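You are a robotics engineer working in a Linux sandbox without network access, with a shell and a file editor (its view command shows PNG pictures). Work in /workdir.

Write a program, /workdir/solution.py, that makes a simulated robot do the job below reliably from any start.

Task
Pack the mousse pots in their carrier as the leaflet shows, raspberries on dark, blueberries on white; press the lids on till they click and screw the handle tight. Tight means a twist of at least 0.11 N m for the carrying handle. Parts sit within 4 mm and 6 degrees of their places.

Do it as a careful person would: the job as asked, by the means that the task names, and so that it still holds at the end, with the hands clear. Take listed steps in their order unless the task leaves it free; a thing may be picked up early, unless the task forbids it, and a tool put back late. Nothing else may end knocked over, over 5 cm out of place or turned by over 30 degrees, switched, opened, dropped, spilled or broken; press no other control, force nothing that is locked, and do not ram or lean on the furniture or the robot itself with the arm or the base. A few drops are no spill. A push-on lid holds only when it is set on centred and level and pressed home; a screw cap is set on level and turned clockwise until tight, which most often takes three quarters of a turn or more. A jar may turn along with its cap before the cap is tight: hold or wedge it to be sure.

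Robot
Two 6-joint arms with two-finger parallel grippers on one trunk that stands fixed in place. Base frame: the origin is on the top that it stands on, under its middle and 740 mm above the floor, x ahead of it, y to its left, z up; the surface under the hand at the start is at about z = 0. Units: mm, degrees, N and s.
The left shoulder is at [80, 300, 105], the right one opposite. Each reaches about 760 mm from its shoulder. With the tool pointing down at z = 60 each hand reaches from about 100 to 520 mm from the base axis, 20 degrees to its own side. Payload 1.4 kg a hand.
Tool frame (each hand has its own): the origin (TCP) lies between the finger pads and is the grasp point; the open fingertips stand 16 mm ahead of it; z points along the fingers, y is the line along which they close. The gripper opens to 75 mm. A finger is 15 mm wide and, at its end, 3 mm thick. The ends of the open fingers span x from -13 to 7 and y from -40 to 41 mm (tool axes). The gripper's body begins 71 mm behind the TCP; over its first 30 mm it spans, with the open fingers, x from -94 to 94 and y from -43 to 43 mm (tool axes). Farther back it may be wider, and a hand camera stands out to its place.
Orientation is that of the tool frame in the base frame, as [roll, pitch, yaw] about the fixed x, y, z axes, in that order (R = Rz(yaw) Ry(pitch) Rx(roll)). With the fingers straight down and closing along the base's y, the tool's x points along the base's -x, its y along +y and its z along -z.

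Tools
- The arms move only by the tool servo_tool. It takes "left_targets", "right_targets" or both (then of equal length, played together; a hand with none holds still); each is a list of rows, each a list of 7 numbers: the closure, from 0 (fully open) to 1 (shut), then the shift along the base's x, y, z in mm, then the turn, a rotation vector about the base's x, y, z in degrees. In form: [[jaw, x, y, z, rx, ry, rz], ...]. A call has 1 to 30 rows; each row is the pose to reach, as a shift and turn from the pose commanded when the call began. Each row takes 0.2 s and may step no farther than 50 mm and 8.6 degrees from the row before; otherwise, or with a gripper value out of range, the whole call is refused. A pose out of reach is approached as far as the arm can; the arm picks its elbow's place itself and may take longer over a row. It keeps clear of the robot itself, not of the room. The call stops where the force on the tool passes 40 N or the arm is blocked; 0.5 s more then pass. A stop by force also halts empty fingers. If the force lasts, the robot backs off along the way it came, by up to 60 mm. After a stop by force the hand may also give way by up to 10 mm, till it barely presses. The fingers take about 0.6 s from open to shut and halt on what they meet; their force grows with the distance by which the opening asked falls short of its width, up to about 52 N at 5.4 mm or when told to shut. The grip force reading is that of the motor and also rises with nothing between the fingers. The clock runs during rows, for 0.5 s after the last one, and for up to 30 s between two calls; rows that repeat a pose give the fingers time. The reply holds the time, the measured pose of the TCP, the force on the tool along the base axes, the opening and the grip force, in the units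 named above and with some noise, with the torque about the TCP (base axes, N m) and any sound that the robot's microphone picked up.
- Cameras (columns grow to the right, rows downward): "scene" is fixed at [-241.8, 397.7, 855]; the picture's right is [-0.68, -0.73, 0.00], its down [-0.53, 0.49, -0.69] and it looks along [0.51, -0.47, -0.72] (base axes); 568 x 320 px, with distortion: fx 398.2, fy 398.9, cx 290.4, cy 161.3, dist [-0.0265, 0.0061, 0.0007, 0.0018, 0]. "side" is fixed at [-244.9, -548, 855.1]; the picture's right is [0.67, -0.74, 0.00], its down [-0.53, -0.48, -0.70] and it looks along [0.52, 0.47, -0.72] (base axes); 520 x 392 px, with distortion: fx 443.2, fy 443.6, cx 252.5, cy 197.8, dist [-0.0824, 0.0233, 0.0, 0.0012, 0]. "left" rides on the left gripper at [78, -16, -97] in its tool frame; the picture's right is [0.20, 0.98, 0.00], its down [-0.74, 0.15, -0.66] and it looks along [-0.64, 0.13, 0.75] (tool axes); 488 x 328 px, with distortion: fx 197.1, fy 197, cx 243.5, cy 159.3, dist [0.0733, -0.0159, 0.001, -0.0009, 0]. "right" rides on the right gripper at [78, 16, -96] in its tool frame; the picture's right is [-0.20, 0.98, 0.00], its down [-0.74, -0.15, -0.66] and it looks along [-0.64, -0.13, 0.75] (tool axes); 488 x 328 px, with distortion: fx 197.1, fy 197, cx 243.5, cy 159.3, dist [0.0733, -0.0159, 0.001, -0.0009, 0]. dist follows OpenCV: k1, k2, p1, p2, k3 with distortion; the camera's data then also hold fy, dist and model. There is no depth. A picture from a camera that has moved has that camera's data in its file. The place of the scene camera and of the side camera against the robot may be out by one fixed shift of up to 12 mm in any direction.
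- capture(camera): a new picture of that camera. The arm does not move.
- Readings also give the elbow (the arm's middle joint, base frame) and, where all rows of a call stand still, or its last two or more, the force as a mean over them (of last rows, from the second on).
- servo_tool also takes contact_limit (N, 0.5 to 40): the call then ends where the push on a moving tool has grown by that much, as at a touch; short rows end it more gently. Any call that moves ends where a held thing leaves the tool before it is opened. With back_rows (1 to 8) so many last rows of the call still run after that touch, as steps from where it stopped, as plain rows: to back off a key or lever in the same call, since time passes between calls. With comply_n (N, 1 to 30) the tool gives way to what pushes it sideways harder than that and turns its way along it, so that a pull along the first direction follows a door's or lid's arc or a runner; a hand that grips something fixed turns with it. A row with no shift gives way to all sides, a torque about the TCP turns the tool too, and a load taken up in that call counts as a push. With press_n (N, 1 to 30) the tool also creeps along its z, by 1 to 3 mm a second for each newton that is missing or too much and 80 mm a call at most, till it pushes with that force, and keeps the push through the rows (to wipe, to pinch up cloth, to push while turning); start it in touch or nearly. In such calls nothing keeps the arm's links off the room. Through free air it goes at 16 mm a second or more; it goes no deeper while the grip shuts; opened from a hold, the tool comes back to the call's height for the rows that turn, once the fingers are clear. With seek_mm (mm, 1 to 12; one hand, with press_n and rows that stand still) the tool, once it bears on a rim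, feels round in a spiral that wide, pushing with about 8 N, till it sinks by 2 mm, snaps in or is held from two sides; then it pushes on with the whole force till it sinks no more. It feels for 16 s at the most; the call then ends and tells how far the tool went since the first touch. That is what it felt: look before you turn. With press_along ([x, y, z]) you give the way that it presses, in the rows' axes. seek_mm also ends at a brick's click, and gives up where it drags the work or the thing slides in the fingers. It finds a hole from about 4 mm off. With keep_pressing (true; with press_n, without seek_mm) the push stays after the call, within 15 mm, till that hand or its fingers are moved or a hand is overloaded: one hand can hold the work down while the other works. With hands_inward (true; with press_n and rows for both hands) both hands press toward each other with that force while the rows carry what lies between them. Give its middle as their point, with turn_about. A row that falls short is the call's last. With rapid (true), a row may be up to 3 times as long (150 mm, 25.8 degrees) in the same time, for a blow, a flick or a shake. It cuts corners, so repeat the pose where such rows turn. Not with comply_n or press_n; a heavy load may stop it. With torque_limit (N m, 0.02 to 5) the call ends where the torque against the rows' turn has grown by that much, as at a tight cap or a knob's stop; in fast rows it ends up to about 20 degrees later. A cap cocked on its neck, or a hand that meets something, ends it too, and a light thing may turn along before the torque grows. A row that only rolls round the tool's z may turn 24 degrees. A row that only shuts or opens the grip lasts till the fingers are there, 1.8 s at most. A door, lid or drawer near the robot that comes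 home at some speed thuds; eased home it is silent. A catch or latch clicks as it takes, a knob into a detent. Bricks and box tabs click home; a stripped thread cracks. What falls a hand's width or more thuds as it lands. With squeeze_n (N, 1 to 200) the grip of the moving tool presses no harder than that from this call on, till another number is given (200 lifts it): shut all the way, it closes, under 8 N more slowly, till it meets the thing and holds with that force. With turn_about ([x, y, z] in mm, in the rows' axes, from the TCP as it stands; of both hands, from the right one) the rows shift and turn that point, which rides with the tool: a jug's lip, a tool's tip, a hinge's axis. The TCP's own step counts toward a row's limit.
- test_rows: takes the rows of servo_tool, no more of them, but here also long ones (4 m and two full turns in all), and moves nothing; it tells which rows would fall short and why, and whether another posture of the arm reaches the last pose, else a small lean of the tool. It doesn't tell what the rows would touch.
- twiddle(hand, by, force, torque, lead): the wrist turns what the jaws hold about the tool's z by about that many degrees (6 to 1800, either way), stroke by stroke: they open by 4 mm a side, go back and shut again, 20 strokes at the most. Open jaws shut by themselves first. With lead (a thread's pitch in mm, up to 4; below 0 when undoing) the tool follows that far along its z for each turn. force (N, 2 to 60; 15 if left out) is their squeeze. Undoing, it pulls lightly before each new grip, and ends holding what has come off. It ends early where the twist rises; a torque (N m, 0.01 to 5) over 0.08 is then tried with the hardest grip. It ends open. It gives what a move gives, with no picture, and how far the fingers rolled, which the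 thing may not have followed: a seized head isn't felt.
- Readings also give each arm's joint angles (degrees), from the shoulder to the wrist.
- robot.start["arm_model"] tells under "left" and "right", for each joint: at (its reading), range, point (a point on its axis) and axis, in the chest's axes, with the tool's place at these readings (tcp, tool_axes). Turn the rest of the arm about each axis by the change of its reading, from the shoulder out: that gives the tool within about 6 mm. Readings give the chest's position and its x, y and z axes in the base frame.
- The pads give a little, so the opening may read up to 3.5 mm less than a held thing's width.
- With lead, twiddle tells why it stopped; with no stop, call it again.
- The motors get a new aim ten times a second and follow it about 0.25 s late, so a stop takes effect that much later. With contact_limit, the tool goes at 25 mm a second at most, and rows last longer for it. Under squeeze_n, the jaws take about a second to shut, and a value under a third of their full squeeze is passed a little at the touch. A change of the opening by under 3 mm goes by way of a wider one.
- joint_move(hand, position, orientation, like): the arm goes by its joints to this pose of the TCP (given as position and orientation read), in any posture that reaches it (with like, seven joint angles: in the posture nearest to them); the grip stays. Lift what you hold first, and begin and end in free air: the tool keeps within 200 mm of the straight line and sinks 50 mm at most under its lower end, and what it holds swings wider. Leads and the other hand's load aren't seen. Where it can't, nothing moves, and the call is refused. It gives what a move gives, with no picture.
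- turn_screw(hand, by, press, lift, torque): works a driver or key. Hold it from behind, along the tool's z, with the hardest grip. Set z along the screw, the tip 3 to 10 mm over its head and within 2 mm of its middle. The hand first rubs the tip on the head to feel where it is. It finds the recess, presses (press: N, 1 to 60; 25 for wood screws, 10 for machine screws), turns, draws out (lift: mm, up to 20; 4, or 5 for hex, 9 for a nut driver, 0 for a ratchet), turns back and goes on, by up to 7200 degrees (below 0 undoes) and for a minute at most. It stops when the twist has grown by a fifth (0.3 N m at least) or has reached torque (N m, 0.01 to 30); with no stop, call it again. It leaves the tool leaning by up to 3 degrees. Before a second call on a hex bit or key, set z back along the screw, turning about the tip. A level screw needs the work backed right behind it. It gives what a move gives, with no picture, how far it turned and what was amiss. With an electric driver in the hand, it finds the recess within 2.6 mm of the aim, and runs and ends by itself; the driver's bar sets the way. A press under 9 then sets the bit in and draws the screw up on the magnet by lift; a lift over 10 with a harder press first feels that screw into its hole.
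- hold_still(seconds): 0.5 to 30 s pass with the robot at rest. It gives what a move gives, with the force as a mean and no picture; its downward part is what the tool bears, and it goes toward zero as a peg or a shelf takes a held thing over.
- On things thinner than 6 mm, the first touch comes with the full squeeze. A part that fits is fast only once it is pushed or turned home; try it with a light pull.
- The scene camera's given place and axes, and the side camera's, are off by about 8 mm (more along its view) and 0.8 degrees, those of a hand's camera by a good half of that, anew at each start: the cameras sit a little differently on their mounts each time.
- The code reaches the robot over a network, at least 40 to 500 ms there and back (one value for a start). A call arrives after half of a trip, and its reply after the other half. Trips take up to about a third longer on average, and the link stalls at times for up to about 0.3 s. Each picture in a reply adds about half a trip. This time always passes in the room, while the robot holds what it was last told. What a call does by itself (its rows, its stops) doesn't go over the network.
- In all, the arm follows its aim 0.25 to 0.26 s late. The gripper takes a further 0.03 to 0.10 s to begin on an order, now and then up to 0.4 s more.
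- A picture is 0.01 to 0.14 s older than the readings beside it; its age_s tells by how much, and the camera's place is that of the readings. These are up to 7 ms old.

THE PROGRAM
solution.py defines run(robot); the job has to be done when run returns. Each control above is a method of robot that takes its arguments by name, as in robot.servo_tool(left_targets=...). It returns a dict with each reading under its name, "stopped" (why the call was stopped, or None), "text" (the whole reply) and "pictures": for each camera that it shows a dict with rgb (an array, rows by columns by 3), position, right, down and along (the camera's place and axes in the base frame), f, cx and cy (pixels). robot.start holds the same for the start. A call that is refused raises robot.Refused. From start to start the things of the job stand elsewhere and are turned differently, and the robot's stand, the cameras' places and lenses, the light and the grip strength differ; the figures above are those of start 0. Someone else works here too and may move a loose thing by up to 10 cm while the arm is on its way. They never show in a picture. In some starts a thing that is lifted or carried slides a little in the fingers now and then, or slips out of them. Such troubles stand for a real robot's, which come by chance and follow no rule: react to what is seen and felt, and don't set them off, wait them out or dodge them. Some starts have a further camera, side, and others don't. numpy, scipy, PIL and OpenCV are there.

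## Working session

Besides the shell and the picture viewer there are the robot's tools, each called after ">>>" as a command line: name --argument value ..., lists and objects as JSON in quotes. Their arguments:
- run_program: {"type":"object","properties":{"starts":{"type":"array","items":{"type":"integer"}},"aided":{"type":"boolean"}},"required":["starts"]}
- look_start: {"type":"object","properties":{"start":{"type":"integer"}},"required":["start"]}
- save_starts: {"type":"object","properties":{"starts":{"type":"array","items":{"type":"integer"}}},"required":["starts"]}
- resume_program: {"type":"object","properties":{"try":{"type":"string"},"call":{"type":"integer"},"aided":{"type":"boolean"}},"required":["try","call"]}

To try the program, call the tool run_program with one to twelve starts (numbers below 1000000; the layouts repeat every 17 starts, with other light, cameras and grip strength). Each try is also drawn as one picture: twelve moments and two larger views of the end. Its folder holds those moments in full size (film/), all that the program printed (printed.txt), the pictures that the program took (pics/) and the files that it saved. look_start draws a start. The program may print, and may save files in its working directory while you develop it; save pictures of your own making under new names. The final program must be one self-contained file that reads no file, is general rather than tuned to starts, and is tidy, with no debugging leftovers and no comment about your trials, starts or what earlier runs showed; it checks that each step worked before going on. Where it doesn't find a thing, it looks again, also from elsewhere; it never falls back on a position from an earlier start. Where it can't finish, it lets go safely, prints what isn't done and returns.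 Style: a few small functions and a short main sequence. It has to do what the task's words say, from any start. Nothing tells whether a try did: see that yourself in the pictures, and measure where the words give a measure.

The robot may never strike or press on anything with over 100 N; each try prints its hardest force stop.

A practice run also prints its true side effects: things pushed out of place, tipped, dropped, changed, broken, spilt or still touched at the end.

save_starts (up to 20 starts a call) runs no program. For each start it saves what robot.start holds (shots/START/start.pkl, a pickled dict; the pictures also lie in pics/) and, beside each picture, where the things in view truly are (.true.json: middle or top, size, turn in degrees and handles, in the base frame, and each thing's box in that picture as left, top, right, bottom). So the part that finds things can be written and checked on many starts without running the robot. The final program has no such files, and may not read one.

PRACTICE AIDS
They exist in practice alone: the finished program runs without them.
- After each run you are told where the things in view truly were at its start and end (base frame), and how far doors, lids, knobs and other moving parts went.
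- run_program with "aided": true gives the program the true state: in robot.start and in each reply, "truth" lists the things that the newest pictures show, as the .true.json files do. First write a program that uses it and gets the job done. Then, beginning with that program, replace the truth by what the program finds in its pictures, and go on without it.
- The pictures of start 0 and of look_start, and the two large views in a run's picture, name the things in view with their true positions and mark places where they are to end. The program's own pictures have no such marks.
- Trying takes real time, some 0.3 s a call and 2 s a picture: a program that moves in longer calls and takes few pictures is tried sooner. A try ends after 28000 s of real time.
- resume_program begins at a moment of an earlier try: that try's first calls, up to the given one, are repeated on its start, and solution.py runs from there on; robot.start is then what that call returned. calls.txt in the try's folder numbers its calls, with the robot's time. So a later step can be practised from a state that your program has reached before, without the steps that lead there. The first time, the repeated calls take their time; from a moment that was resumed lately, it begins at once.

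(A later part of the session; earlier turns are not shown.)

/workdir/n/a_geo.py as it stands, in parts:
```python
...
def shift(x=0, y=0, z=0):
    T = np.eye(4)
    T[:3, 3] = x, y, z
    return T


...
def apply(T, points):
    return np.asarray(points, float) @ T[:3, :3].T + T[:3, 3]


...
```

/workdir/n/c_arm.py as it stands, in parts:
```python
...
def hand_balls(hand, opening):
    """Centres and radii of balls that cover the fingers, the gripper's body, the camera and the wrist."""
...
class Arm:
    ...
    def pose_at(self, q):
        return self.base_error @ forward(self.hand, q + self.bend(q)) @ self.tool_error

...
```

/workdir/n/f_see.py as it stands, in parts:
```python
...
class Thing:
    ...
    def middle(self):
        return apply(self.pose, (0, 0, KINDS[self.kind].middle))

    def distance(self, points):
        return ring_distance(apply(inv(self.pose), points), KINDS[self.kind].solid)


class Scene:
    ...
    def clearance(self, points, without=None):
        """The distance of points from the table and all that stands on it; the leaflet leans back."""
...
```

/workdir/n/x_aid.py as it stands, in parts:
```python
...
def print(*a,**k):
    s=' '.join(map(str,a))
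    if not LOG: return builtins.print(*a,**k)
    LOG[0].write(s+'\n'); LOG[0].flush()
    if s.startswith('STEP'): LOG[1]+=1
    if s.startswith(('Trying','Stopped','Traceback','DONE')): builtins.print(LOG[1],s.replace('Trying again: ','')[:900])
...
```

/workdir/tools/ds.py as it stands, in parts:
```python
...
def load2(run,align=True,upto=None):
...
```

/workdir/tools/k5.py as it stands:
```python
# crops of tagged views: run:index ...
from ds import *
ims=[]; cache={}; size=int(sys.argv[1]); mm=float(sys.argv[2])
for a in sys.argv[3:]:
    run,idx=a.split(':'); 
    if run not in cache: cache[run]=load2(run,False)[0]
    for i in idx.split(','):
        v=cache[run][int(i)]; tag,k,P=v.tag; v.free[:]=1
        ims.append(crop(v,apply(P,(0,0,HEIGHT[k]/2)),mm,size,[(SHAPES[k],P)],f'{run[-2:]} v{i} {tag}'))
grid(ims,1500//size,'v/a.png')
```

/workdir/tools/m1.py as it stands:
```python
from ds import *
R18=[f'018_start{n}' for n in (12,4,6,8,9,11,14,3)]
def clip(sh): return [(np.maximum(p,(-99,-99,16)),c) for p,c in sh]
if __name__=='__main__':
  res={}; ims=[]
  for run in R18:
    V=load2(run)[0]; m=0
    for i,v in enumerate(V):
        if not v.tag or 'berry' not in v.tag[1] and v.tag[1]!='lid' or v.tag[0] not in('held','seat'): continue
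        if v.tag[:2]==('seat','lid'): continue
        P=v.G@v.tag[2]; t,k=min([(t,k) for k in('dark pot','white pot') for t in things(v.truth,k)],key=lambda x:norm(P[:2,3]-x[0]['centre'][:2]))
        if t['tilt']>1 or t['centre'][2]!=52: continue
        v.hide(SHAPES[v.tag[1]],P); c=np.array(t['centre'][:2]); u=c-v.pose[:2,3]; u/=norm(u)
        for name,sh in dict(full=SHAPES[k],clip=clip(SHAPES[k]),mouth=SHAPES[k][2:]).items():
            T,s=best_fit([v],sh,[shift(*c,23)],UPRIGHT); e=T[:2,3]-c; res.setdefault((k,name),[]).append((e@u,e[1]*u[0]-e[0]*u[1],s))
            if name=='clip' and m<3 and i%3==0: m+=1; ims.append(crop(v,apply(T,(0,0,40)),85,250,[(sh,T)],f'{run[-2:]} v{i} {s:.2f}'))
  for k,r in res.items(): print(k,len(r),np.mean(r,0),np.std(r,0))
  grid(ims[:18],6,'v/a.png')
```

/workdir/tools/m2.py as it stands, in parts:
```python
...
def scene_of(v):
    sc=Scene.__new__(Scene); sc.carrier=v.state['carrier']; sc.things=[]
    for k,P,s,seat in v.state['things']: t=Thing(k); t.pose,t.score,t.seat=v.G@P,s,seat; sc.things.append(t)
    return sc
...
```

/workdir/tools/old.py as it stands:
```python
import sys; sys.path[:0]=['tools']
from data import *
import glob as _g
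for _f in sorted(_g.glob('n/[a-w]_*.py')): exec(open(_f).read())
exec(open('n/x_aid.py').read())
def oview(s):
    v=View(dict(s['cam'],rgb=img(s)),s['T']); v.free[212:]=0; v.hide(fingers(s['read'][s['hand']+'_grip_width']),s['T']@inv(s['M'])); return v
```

>>> resume_program --try "018_start14" --call 407 --aided true

```text
start 14: the program ran to its end; ended at 921 s after 216 calls; force stops 0; side effects: none; picture: runs/021_start14/film.png
truly, at the start (base frame, mm): pot carrier middle [276.0, -62.0, 33.0], turned 173.0 degrees; dark mousse pot middle [488.0, 118.0, 44.0], turned -174.0 degrees; raspberry middle [323.0, 208.0, 25.0], turned 178.0 degrees; white mousse pot middle [336.0, 272.0, 44.0], turned -97.0 degrees; blueberry middle [521.0, 180.0, 10.0], turned 5.0 degrees; white mousse pot middle [121.0, 97.0, 26.0], turned 92.0 degrees; blueberry middle [274.0, 157.0, 24.0], turned -46.0 degrees; dark mousse pot middle [201.0, 236.0, 44.0], turned -77.0 degrees; raspberry middle [410.0, 194.0, 25.0], turned 30.0 degrees; dome lid middle [460.0, -73.0, 31.0], turned -71.0 degrees; dome lid middle [391.0, -327.0, 31.0], turned -119.0 degrees; dome lid middle [478.0, -166.0, 31.0], turned 75.0 degrees; dome lid middle [263.0, -234.0, 31.0], turned -51.0 degrees; carrying handle middle [186.0, -214.0, 72.0], turned -61.0 degrees; maple board middle [342.0, -77.0, 8.0], turned -92.0 degrees; mousse pot leaflet middle [650.0, -76.0, 133.0], turned -89.0 degrees
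truly, at the end (base frame, mm): pot carrier middle [276.0, -62.0, 33.0], turned 173.0 degrees; dark mousse pot middle [318.0, -115.0, 52.0], turned 150.0 degrees; raspberry middle [323.0, 208.0, 25.0], turned 178.0 degrees; white mousse pot middle [221.0, -104.0, 52.0], turned -155.0 degrees; blueberry middle [521.0, 180.0, 10.0], turned 5.0 degrees; white mousse pot middle [331.0, -20.0, 52.0], turned 178.0 degrees; blueberry middle [274.0, 157.0, 24.0], turned -46.0 degrees; dark mousse pot middle [233.0, -7.0, 52.0], turned -138.0 degrees; raspberry middle [233.0, -8.0, 83.0], turned 146.0 degrees; dome lid middle [460.0, -73.0, 31.0], turned -71.0 degrees; dome lid middle [391.0, -327.0, 31.0], turned -119.0 degrees; dome lid middle [478.0, -166.0, 31.0], turned 75.0 degrees; dome lid middle [263.0, -234.0, 31.0], turned -51.0 degrees; carrying handle middle [186.0, -214.0, 72.0], turned -61.0 degrees; maple board middle [342.0, -77.0, 8.0], turned -92.0 degrees; mousse pot leaflet middle [650.0, -76.0, 133.0], turned -89.0 degrees
```

```bash
cd /workdir && HIDE='carrier s\| entry \|gripped\|hover' ./lg 021_start14 0 0
```

```text
 local s0.73 [232.01 -5.85 72.92] [-0.65 0.57 -0. ]
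 v1 held 0.80/0.80 [ 0.1 0.3 -0.4 0. -0. -0. ] [232.7 -5.1 129.4] T0.3 s0.79 | err [0.7 0.9 0.4] T0
 local s0.64 [232.3 -5.91 72.98] [-0.49 0.44 0.04]
 #419 t656 down [ 1.1 -0.8 0.6 -0.3 -0.2 -0.2] F [0.0, -0.7, 1.0] w 20.5 
 heading -57
 v4 seat [232.8 -6.4 83.6] T0.0 s0.73 | err [-1.2 1.6 0.6] T0
 local s0.59 [232.31 -5.62 73.48] [-0.14 0.46 0.07]
 off 0.9 true [ 1. -1.] z83.0 T0
 plan right cost 2.1 lean 20 room 8 inset 0 goal [232. -6. 73.] tip 0 n 10 [ 59. 6. 105. 49. 2. -5.] [ 59. 6. 105. 49. 2. -4.]
 #446 t695 round [-0.2 0. -0.3 0.2 -0.2 0.1] F [-0.7, 0.2, 0.9] w 28.5 
 #447 t697 grip [ 0. 0.2 -2.1 -0.1 -0.1 0.1] F [-0.4, 0.8, 0.7] w 20.5 
 local s0.64 [233.75 -6.14 72.89] [0.04 0.01 0.01]
 v8 held 0.79/0.78 [ 0.2 -0.6 -0.3 -0. -0. -0. ] [234.1 -7.2 128. ] T0.3 s0.73 | err [0.1 1.8 1. ] T0
 local s0.62 [232.84 -5.05 73.1 ] [ 0.25 0.2 -0.01]
 #460 t709 down [ 0.3 0.5 1.1 0.1 -0. -0.2] F [0.3, 1.3, 0.8] w 20.5 
 heading 63
 v11 seat [232.1 -4.4 83.5] T0.0 s0.66 | err [-0.9 0.6 0.5] T0
 local s0.73 [232.56 -6.1 73.3 ] [-0.26 0.02 -0.01]
 off 1.7 true [0. 2.] z83.0 T0
 plan left cost 5.6 lean 10 room 8 inset 0 goal [233. -6. 73.] tip 0 n 20 [-60. 19. 89. 67. -4. 34.] [-59. 19. 88. 65. 2. -4.]
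 #489 t748 round [ 0.2 -0.2 0.3 -0.3 0.1 0.1] F [-0.6, 1.0, -0.1] w 28.5 
 #490 t750 grip [-0. -0.4 0.3 -0.3 0.1 -0.2] F [0.3, 0.9, 0.1] w 20.8 
 local s0.62 [233.94 -5.17 73.04] [-0.78 0.63 0.09]
 v15 held 0.75/0.75 [-0.3 0.2 -1.1 0. 0. 0. ] [234.3 -5.7 129.5] T0.2 s0.59 | err [1.3 1.3 0.5] T0
 local s0.62 [233.7 -5.25 73.21] [-0.49 0.61 0.04]
 #508 t768 down [ 0.2 -0.8 0.3 0.1 0. -0. ] F [1.0, -0.3, 1.4] w 20.8 
 heading -57
 v18 seat [232.8 -4.7 83.6] T0.0 s0.73 | err [-0.2 1.3 0.6] T0
 local s0.59 [232.5 -5.36 73.31] [-0.04 0.39 -0.01]
 off 0.8 true [0. 1.] z83.0 T0
 plan right cost 3.1 lean 15 room 8 inset 0 goal [233. -6. 73.] tip 0 n 15 [ 60. 12. 97. 61. -10. 45.] [59. 11. 99. 56. 2. -4.]
 #543 t817 round [-0.6 -0.7 -1.3 -0.1 0.4 -0. ] F [1.1, 0.5, 0.2] w 28.8 
 #544 t819 grip [-0.3 -0.4 -1.2 -0. 0.1 0.1] F [0.3, 0.4, 0.8] w 20.8 
 local s0.68 [233.92 -5.88 72.7 ] [ 0.13 -0.16 0.06]
 v22 held 0.74/0.75 [ 0.5 -0.3 1.1 -0. -0. -0. ] [234.7 -7.4 129.9] T0.2 s0.74 | err [-0.3 -0.4 -0.1] T0
 local s0.63 [233.79 -6.19 73. ] [ 0.17 -0.08 -0.03]
 #562 t838 down [ 0. 0.4 1. -0.1 -0. -0. ] F [0.7, -0.3, 0.7] w 20.8 
 heading 62
 v25 seat [234.9 -5.7 83.5] T0.0 s0.65 | err [-0.1 0.3 0.5] T0
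 local s0.73 [232.8 -6.21 73.36] [-0.12 -0.11 0. ]
 off 2.1 true [2. 1.] z83.0 T0
 plan left cost 4.2 lean 20 room 8 inset 0 goal [233. -6. 73.] tip 0 n 19 [-56. 16. 92. 68. -17. 68.] [-59. 10. 101. 52. 2. -4.]
 #590 t876 round [-0.3 0.3 0.6 -0.1 0.1 -0.1] F [-0.6, -0.5, 0.1] w 28.5 
 #591 t878 grip [-0.2 0.1 0.5 -0.3 0. -0.1] F [1.0, -0.4, 1.4] w 20.5 
 local s0.81 [233.1 -6.15 73.07] [-0.26 0.33 0.01]
 v29 held 0.77/0.77 [ 0. 0.2 -0. 0. 0. -0. ] [233.3 -5.5 129.7] T0.4 s0.59 | err [ 1.3 1.5 -0.3] T1
 local s0.65 [233.91 -6.14 72.93] [-0.07 0.16 -0.08]
 #605 t893 down [-0.5 -0.2 1.4 -0. 0. -0.1] F [-0.7, 0.6, -0.2] w 20.5 
 heading -57
 v32 seat [232.3 -6.2 83.5] T0.0 s0.70 | err [-0.7 1.8 0.5] T0
 local s0.60 [232.88 -5.74 73.22] [ 0.02 0.33 -0.07]
 off 0.7 true [ 0. -1.] z83.0 T0
```

```bash
cd /workdir; HIDE='carrier s\| entry \|gripped\|hover\| round ' W=140 ./lg 018_start8 9 13; HIDE=xx W=170 ./lg 018_start8 14 14 | sed 's/F \[.*\] w/w/'
```

```text
STEP ('lid', (49, 49)) 816
 v139 seen [ 482. -245.6 31. ] T0.0 s0.78 | err [ 2. -0.6 -0. ] T0
 plan right cost 1.7 lean 15 room 22 inset 0 goal [273. -56. 73.] tip 0 n 6 [ 8. 33. 82. 51. -1. 1.] [ 49. 8. 103. 56. -2. 3.]
 v140 gone [ 482. -245.6 31. ] T0.0 s0.06 | err [94. 32.4 -0. ] T0
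Trying again: the lid is no longer where it was.
 v143 seen [ 672.7 -650.8 16.1] T0.0 s0.19 | err [ 284.7 -372.8 -14.9] T0
Trying again: what looked like a lid is none.
 v151 seen [ 389.8 -279. 30.8] T0.0 s0.74 | err [ 1.8 -1. -0.2] T0
 plan right cost 0.2 lean 15 room 22 inset 0 goal [275. -55. 73.] tip 0 n 6 [ 4. 19. 103. 64. 12. -109.] [ 48. 9. 102. 56. -2. 4.]
 #880 t1373 grip [-1.2 0.2 -0.3 -0.2 0.3 0.1] F [-0.1, 0.5, 2.8] w 52.5 
 v155 held 0.75/0.68 [ 0.3 0.3 1.3 -0. -2.2 -0. ] [275.3 -54.5 135.2] T0.5 s0.75 | err [0.3 0.5 0.2] T1
 ! #893 stopped in row 7 (right hand): touch
 ! #894 heard: snap | stopped in row 4 (right hand): touch
 #896 t1394 down [ 0.2 -1.3 -0.5 -0.2 0.1 -0.1] F [-0.6, -0.3, -0.2] w 52.5 snaps 1
 v156 seat [275. -58.1 89.1] T0.0 s0.66 | err [ 2. -0.1 0.1] T0
 off 1.0
STEP ('lid', (-49, -49)) 900
 v161 seen [ 179. -226. 27.2] T21.5 s0.58 | err [-1. -1. 2.2] T23
 plan right cost 2.2 lean 5 room 22 inset 0 goal [ 383. -144. 73.] tip 0 n 13 [ 39. -43. 154. 49. -17. 36.] [26. 26. 80. 71. -2. 1.]
 #941 t1472 grip [-0.1 -0.2 -1. -0.2 0. 0. ] F [1.0, -1.0, 0.3] w 52.5 snaps 1
 v165 held 0.66/0.59 [ 1.2 0. 0.4 0. -7.9 -0. ] [ 383.8 -145.5 132.9] T0.1 s0.63 | err [-0.2 -0.5 1.9] T2
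 ! #954 heard: snap | stopped in row 7 (right hand): touch
 ! #955 stopped in row 4 (right hand): touch
 #957 t1492 down [-2.2 -1.4 1.9 -0.1 0.2 -0.2] F [-0.5, -0.5, -1.5] w 52.5 snaps 2
 v166 seat [ 381.1 -144.4 89.2] T0.0 s0.62 | err [0.1 0.6 0.2] T0
 off 0.8
STEP ('lid', (49, -49)) 961
 v167 seen [ 268.2 -234.6 30.8] T0.0 s0.73 | err [ 2.2 -0.6 -0.2] T0
 plan right cost 2.3 lean 15 room 22 inset 0 goal [370. -46. 73.] tip 0 n 6 [ 17. -10. 134. 47. 9. -47.] [39. 25. 80. 61. 0. -6.]
 #979 t1517 grip [-0.4 0.5 -0.2 0.1 0.1 -0.1] F [-0.7, 0.7, 2.8] w 52.5 snaps 2
 v171 held 0.73/0.63 [-0.5 0.2 2.6 -0. -0.9 -0. ] [371.1 -45.2 134.7] T0.8 s0.72 | err [0.1 0.8 1.7] T1
 ! #994 heard: snap | stopped in row 7 (right hand): touch
 ! #995 stopped in row 4 (right hand): touch
 #997 t1538 down [-0.1 1.2 2.2 -0.6 0.6 -0.2] F [0.0, -1.1, -0.2] w 52.5 snaps 3
 v172 seat [370.4 -45.7 88.9] T0.0 s0.69 | err [ 0.4 1.3 -0.1] T0
 off 0.5
STEP ('lid', (-49, 49)) 1001
 v173 seen [ 252.4 -336.5 30.8] T0.0 s0.73 | err [ 1.4 -1.5 -0.2] T0
 plan right cost 1.6 lean 15 room 22 inset 0 goal [ 284. -155. 73.] tip 0 n 7 [ -9. -17. 140. 44. -3. 6.] [ 33. -4. 116. 55. -1. -2.]
 #1021 t1565 grip [ 1.4 -0.1 0.4 0.1 -0.3 -0.3] F [-0.9, 0.7, 7.1] w 52.5 snaps 3
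 v177 held 0.46/0.35 [ 0.3 -0.1 2.2 -0. -2.5 -0. ] [ 285.4 -154.1 135.8] T0.1 s0.74 | err [ 0.4 0.9 -0.2] T0
 ! #1034 heard: snap | stopped in row 6 (right hand): touch
 ! #1035 stopped in row 4 (right hand): touch
 #1037 t1584 down [ 0.4 -0.6 -0.9 -0.4 0.4 0.1] F [-0.2, -0.8, -0.7] w 52.5 snaps 4
 v178 seat [ 285.1 -154.9 89.5] T0.0 s0.68 | err [1.1 0.1 0.5] T0
 off 0.8
STEP ('handle', (0, 0)) 1041
 v179 seen [ 509.9 -372.2 72. ] T0.0 s0.83 | err [-0.1 -1.2 -0. ] T0
 plan right cost 0.7 lean 25 room 22 inset 0 goal [ 329. -100. 43.] tip 0 n 3 [-9. 29. 70. 58. 1. -5.] [36. 2. 99. 56. -1. 2.]
 #1059 t1609 grip [0.1 0.2 0.2 0. 0. 0. ] F [-0.4, -0.3, 1.0] w 34.4 snaps 4
 v183 held 0.71/0.72 [-0.1 0.4 0.6 0.1 -0. 0. ] [ 327.1 -101.1 148.3] T0.2 s0.71 | err [-0.9 -0.1 0.3] T0
 #1073 t1626 down [ 3.9 3.6 7.7 1.4 -1.9 0.2] F [1.6, -0.4, 1.4] w 34.4 snaps 4
 v184 held 0.70/0.52 [0.2 0.6 0.9 0.1 4.7 0. ] [ 326.8 -100.2 145. ] T4.6 s0.71 | err [-1.2 -0.2 1. ] T5
 #1080 t1633 down [ 6.7 4.9 7.9 1.7 -2.5 -0. ] F [-0.9, 0.1, -0.7] w 34.8 snaps 4
 v185 held 0.71/0.46 [ 0.3 -0.6 0.8 -0. 7.2 -0. ] [ 324.3 -102.9 145.4] T7.3 s0.71 | err [-0.7 -0.9 1.4] T8
 #1089 t1642 down [ 7.1 4.9 8.4 1.3 -2. 0.2] F [-0.8, -0.8, -1.1] w 34.4 snaps 4
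 v186 held 0.75/0.54 [0.4 0.1 0.1 0.1 6.5 0. ] [ 326.8 -102.3 145.4] T6.7 s0.71 | err [-2.2 -0.3 1.4] T8
 #1095 t1649 down [-2.6 0.4 0.9 0.1 -0.2 0.5] F [1.2, -1.0, 1.9] w 34.4 snaps 4
 v187 seat [330. -99.8 101. ] T0.0 s0.83 | err [-0. 0.2 1. ] T0
 off 3.2
STEP screw
 stroke right 17 15 [ 36. 15. 81. 82. 13. -77.] [ 36. 16. 80. 83. -16. 82.]
 carrier s0.99 [-2.3 -1.8 -0.2 1.2] | err [-0.4 1. -0.2]
 #1115 t1678 stroke 155 [0.05, 0.04, 0.01, 0.03, 0.04, 0.0, 0.04, 0.04] [ 0.9 -1.6 -0.2 -0.3 -0.3 0.9] w 34.8 snaps 4
 #1129 t1702 stroke 310 [0.07, 0.01, 0.05, 0.05, 0.01, 0.02, 0.04, 0.01] [ 0.9 -1.9 -1.1 -0.3 -0.5 0.2] w 34.8 snaps 4
 #1141 t1725 stroke 465 [0.04, 0.05, 0.04, 0.0, 0.03, 0.06, 0.05, 0.03] [ 0.5 -1.5 -0.5 -0.3 -0.5 0.6] w 34.8 snaps 4
 #1154 t1749 stroke 620 [0.07, -0.01, 0.0, 0.05, 0.03, 0.01, 0.02, 0.05] [ 0.3 -1.2 -1.9 -0.5 -0.5 1. ] w 34.8 snaps 4
 #1167 t1772 stroke 775 [-0.02, 0.05, 0.04, 0.04, 0.03, 0.1, 0.01, 0.04] [ 0.5 -1.5 -0.8 -0.2 -0.7 0.8] w 34.8 snaps 4
 #1182 t1798 stroke 930 [0.02, 0.02, 0.01, 0.03, 0.01, 0.01, -0.01, 0.09] [-0.1 -1.3 -0.4 0.2 -1.2 0.5] w 34.8 snaps 4
 #1196 t1822 stroke 1085 [0.03, 0.07, 0.06, 0.04, 0.01, 0.01, 0.1, 0.18] [ 0.1 -0.5 0.1 -0.8 -0.1 1.3] w 34.8 snaps 4
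 #1204 t1838 stroke 1130 [0.18, 0.21, 0.22] [ 1.9 3.8 -0.6 0.9 -0.6 2.1] w 34.8 snaps 4
DONE
```

```bash
cd /workdir && export OMP_NUM_THREADS=1; H='carrier s\| entry \|gripped'; HIDE=$H ./lg 018_start8 3 3 | sed -n '4,10p'; for x in "8 4" "3 3" "6 2"; do set -- $x; awk -v a=$2 '/^STEP/{n++} n==a' runs/018_start$1/log.txt | grep -B2 -A6 -m1 'is none' | grep seen | sed 's/  */ /g'; echo; done; HIDE='gripped\|hover\|round\|entry' ./lg 018_start14 4 4 | sed -n '3,16p'; rm -f v/*.png; grep -h ' held ' runs/018_start3/log.txt | tail -5 | cut -c1-130; python3 tools/k5.py 300 90 018_start8:155,165,171,177,183
```

```text
 [0.65 0.45 0.62 0.63]]
 plan left cost 24.9 lean 110 room 22 inset 0 goal [196. 141. 39.] tip 88 n 334 [-10. 49. 57. 51. 3. -15.] [-49. -13. 135. 35. -2. -3.]
 v41 hover [559.4 210.1 24.2] T88.0 s0.88 | err [ 0.4 1.1 -1.8] T88
 #195 t338 round [ 0.4 -0.3 -0. 0.1 -0.1 0. ] F [-0.7, -0.1, -0.1] w 75.1 
 #196 t340 grip [ 0.8 -0.8 1.4 0.1 -0.2 -0.1] F [-1.1, 1.2, -0.1] w 51.8 
 #207 t356 set [-0.6 0.1 0.3 -0.1 -0.1 0.1] F [1.0, 0.4, 1.1] w 51.8 
 v47 seen [212.6 121.9 41.4] T88.0 s0.47 | err [-0.4 -0.1 0.4] T88
 v60 seen [678.7 557.3 25.8] T88.0 s0.26 | err [459.7 316.3 -18.2] T0
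 v71 seen [217.5 243.2 43.8] T0.0 s0.67 | err [-1.5 2.2 -0.2] T0

 v36 seen [491.3 356.2 53. ] T13.4 s0.73 | err [-8.7 -0.8 9. ] T0
 v37 seen [500. 357.3 44. ] T0.0 s0.29 | err [62. -6.7 -0. ] T0
 v41 seen [437.7 362.9 44.1] T0.0 s0.66 | err [-0.3 -1.1 0.1] T0

 v30 seen [310.9 440.3 35.8] T21.7 s0.74 | err [-0.1 1.3 0.8] T21
 v31 seen [310.8 440.1 35.9] T21.9 s0.27 | err [-81.2 -23.9 6.9] T0
 v34 seen [392.7 464. 28.9] T0.0 s0.88 | err [ 0.7 -0. -0.1] T0

 mouth [[0.88 0.91 0.62 0.94]
 [0.58 0.61 0.47 0.69]]
 plan left cost 12.0 lean -45 room 22 inset 0 goal [330. -18. 23.] tip 0 n 186 [ -97. -8. 138. 58. 44. -100.] [-29. 41. 81. 70. -43. -80.]
 #234 t391 grip [ 0.8 0.7 -0.4 0. -0.1 -0.1] F [-0.3, 0.2, 3.7] w 51.8 
 carrier s0.85 [0.1 0.2 0.9 0.2] | err [0.1 1.1 0.9]
 v50 held 0.90/0.88 [-0.9 0.1 -0.5 0. 8. 0. ] [331. -18.7 98.5] T0.7 s0.64 | err [-1. 1.3 1.5] T1
 carrier s0.70 [ 1.7 -0.8 0.7 -0.3] | err [1.7 0.3 0.7]
 #249 t412 down [-2. -2.4 14.4 -2.8 0.5 0.2] F [2.0, -0.2, 0.3] w 51.8 
 v51 held 0.89/0.87 [-0.3 -0.1 0.1 -0. -8.6 0. ] [333.1 -19.7 94.7] T0.2 s0.64 | err [-2.9 -0.7 0.7] T8
 carrier s0.67 [ 0. -0.1 0.5 -0.1] | err [1.7 0.2 0.5]
 #260 t424 down [-2.8 -2.9 14. -2.9 0.6 0.1] F [-0.5, 0.2, -1.6] w 51.8 
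 v52 held 0.86/0.80 [ 0.3 -0.1 0.7 -0. -13.5 0. ] [332.1 -19.7 92.2] T0.4 s0.64 | err [-2.9 -2.7 0.2] T13
 carrier s0.69 [0.3 0.2 0.4 0.1] | err [2.1 0.4 0.4]
 #271 t436 down [-2. -2.4 14.5 -1.8 0.5 0.2] F [-0.2, -0.2, -0.9] w 51.8 
  v105 held 0.70/0.65 [-0.5 -0.   2.  -0.  -1.1 -0. ] [366.3  72.5 133.4] T0.3 s0.81 | err [ 0.3 -0.5  0.4] T1
  v111 held 0.47/0.40 [ 0.2 -0.2  2.4 -0.  -1.8  0. ] [261.5 -16.9 133.3] T0.4 s0.79 | err [ 0.5 -0.9  0.3] T1
  v121 held 0.64/0.63 [ 0.6  0.3  0.6  0.  -7.2  0. ] [359.8 -23.2 135. ] T0.4 s0.69 | err [-0.2 -2.2  2. ] T1
  v127 held 0.68/0.67 [-0.3 -0.2  2.3  0.  -2.3 -0. ] [269.9  79.7 133.4] T0.5 s0.72 | err [ 1.9 -2.3  0.4] T1
  v133 held 0.70/0.70 [-0.2  0.2  0.8  0.  -0.2  0. ] [316.5  24.8 145.3] T0.2 s0.68 | err [ 0.5 -4.2  0.3] T0
```

View /workdir/v/a.png

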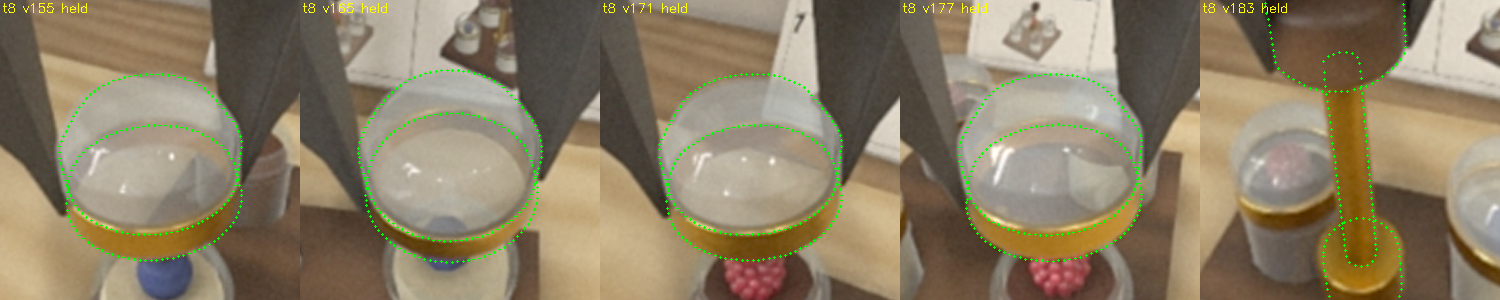

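```bash
cd /workdir && export OMP_NUM_THREADS=1; grep -A13 -m1 'v43 seen' runs/018_start8/log.txt | sed 's/  */ /g; s/snaps 0//' | cut -c1-150; rm -f v/*.png; python3 tools/k5.py 250 110 018_start8:43,44,45,46,47,48
```

```text
 v43 seen [214.3 120.3 40.6] T88.0 s0.64 | err [ 1.3 -1.7 -0.4] T88
 v44 seen [214.4 120.1 40.7] T88.0 s0.55 | err [ 1.4 -1.9 -0.3] T88
 v45 seen [214.2 120.8 40.9] T88.0 s0.63 | err [ 1.2 -1.2 -0.1] T88
 v46 seen [213.6 121.3 41.3] T88.0 s0.54 | err [ 0.6 -0.7 0.3] T88
 v47 seen [212.6 121.9 41.4] T88.0 s0.47 | err [-0.4 -0.1 0.4] T88
 mouth [[0.56 0.81 0.64 0.4 ]
 [0.44 0.58 0.57 0.27]]
 plan right cost 9.8 lean 55 room 22 inset 0 goal [280. -45. 23.] tip 0 n 88 [ 52. 27. 104. 34. 30. 104.] [ 47. -16. 147. -5. 3. -1.]
 v48 hover [213.2 121.8 41.7] T88.0 s0.68 | err [ 0.2 -0.2 0.7] T88
 #252 t422 entry [ 0. 0.5 1. 0.1 -0. 0.3] F [0.5, 0.3, -1.1] w 75.1 
 ! #253 stopped in row 9 (right hand): touch
 ! #254 stopped in row 4 (right hand): touch
 ! #255 stopped in row 5 (right hand): touch
 #261 t433 round [ 2.1 3.6 8.4 0.9 -0.4 -0.2] F [0.9, 0.9, 16.4] w 74.7 
```

View /workdir/v/a.png

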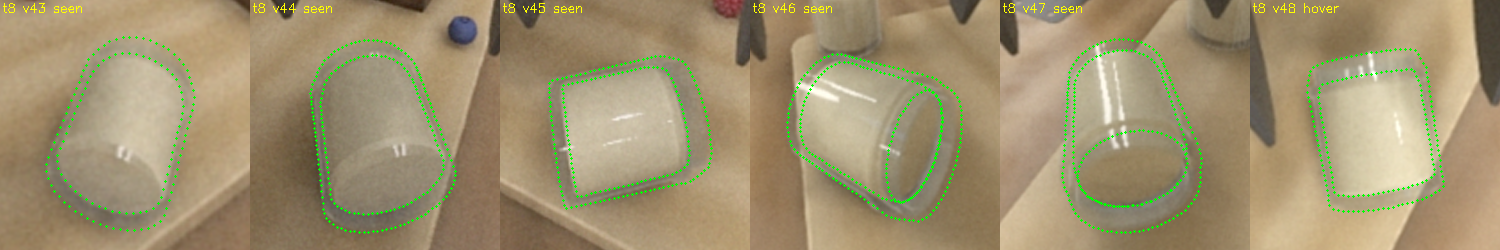

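```bash
cd /workdir && export OMP_NUM_THREADS=1; cat > tools/m3.py <<'E'
from ds import *
from m2 import scene_of
V,arms,d=load2('018_start8',False); v=V[48]; sc=scene_of(v); sc.board=d['board']; sc.room=d['room'].astype('f4'); a=v.arm
T=shift(2,3.6,8.4)@a.pose_at(np.array([52,27,104,34,30,104.])); print(T)
c,r=hand_balls(a.hand,75); P=apply(T,c)
for t in sc.things:
    g=t.distance(P)-r
    if g.min()<30: print(t.kind,t.middle.round(),g.min().round(1),c[g.argmin()])
th=min(sc.things,key=lambda t:norm(t.middle-(213,122,41)))
g=sc.clearance(P[None],th)[0]-r
for i in np.argsort(g)[:5]: print(c[i],r[i],P[i].round(),g[i].round(1))
print([(t['name'][:6],t['centre']) for t in v.truth if norm(np.array(t['centre'][:2])-(213,122))<200])
E
python3 tools/m3.py
```

```text
[[ -0.62   0.74  -0.25 224.79]
 [  0.57   0.65   0.5  113.72]
 [  0.54   0.17  -0.83  48.92]
 [  0.     0.     0.     1.  ]]
white pot [212. 123.  42.] 8.6 [  6. -40.  14.]
blueberry [203.   8.  24.] 25.3 [-52.5 -46.5 -48.5]
[-74. -81. -84.] 20.0 [231. -23.  65.] 6.9
[-74. -54. -84.] 20.0 [251.  -6.  69.] 10.4
[ -6.  -40.   13.5] 0.0 [195.  91.  28.] 13.1
[  0. -40.  16.] 0.0 [191.  96.  29.] 14.3
[-10.   -40.38   8.12] 0.75 [199.  86.  30.] 14.6
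[('raspbe', [341.0, 104.0, 25.0]), ('white ', [213.0, 122.0, 41.0]), ('bluebe', [203.0, 8.0, 24.0]), ('white ', [219.0, 241.0, 44.0])]
```

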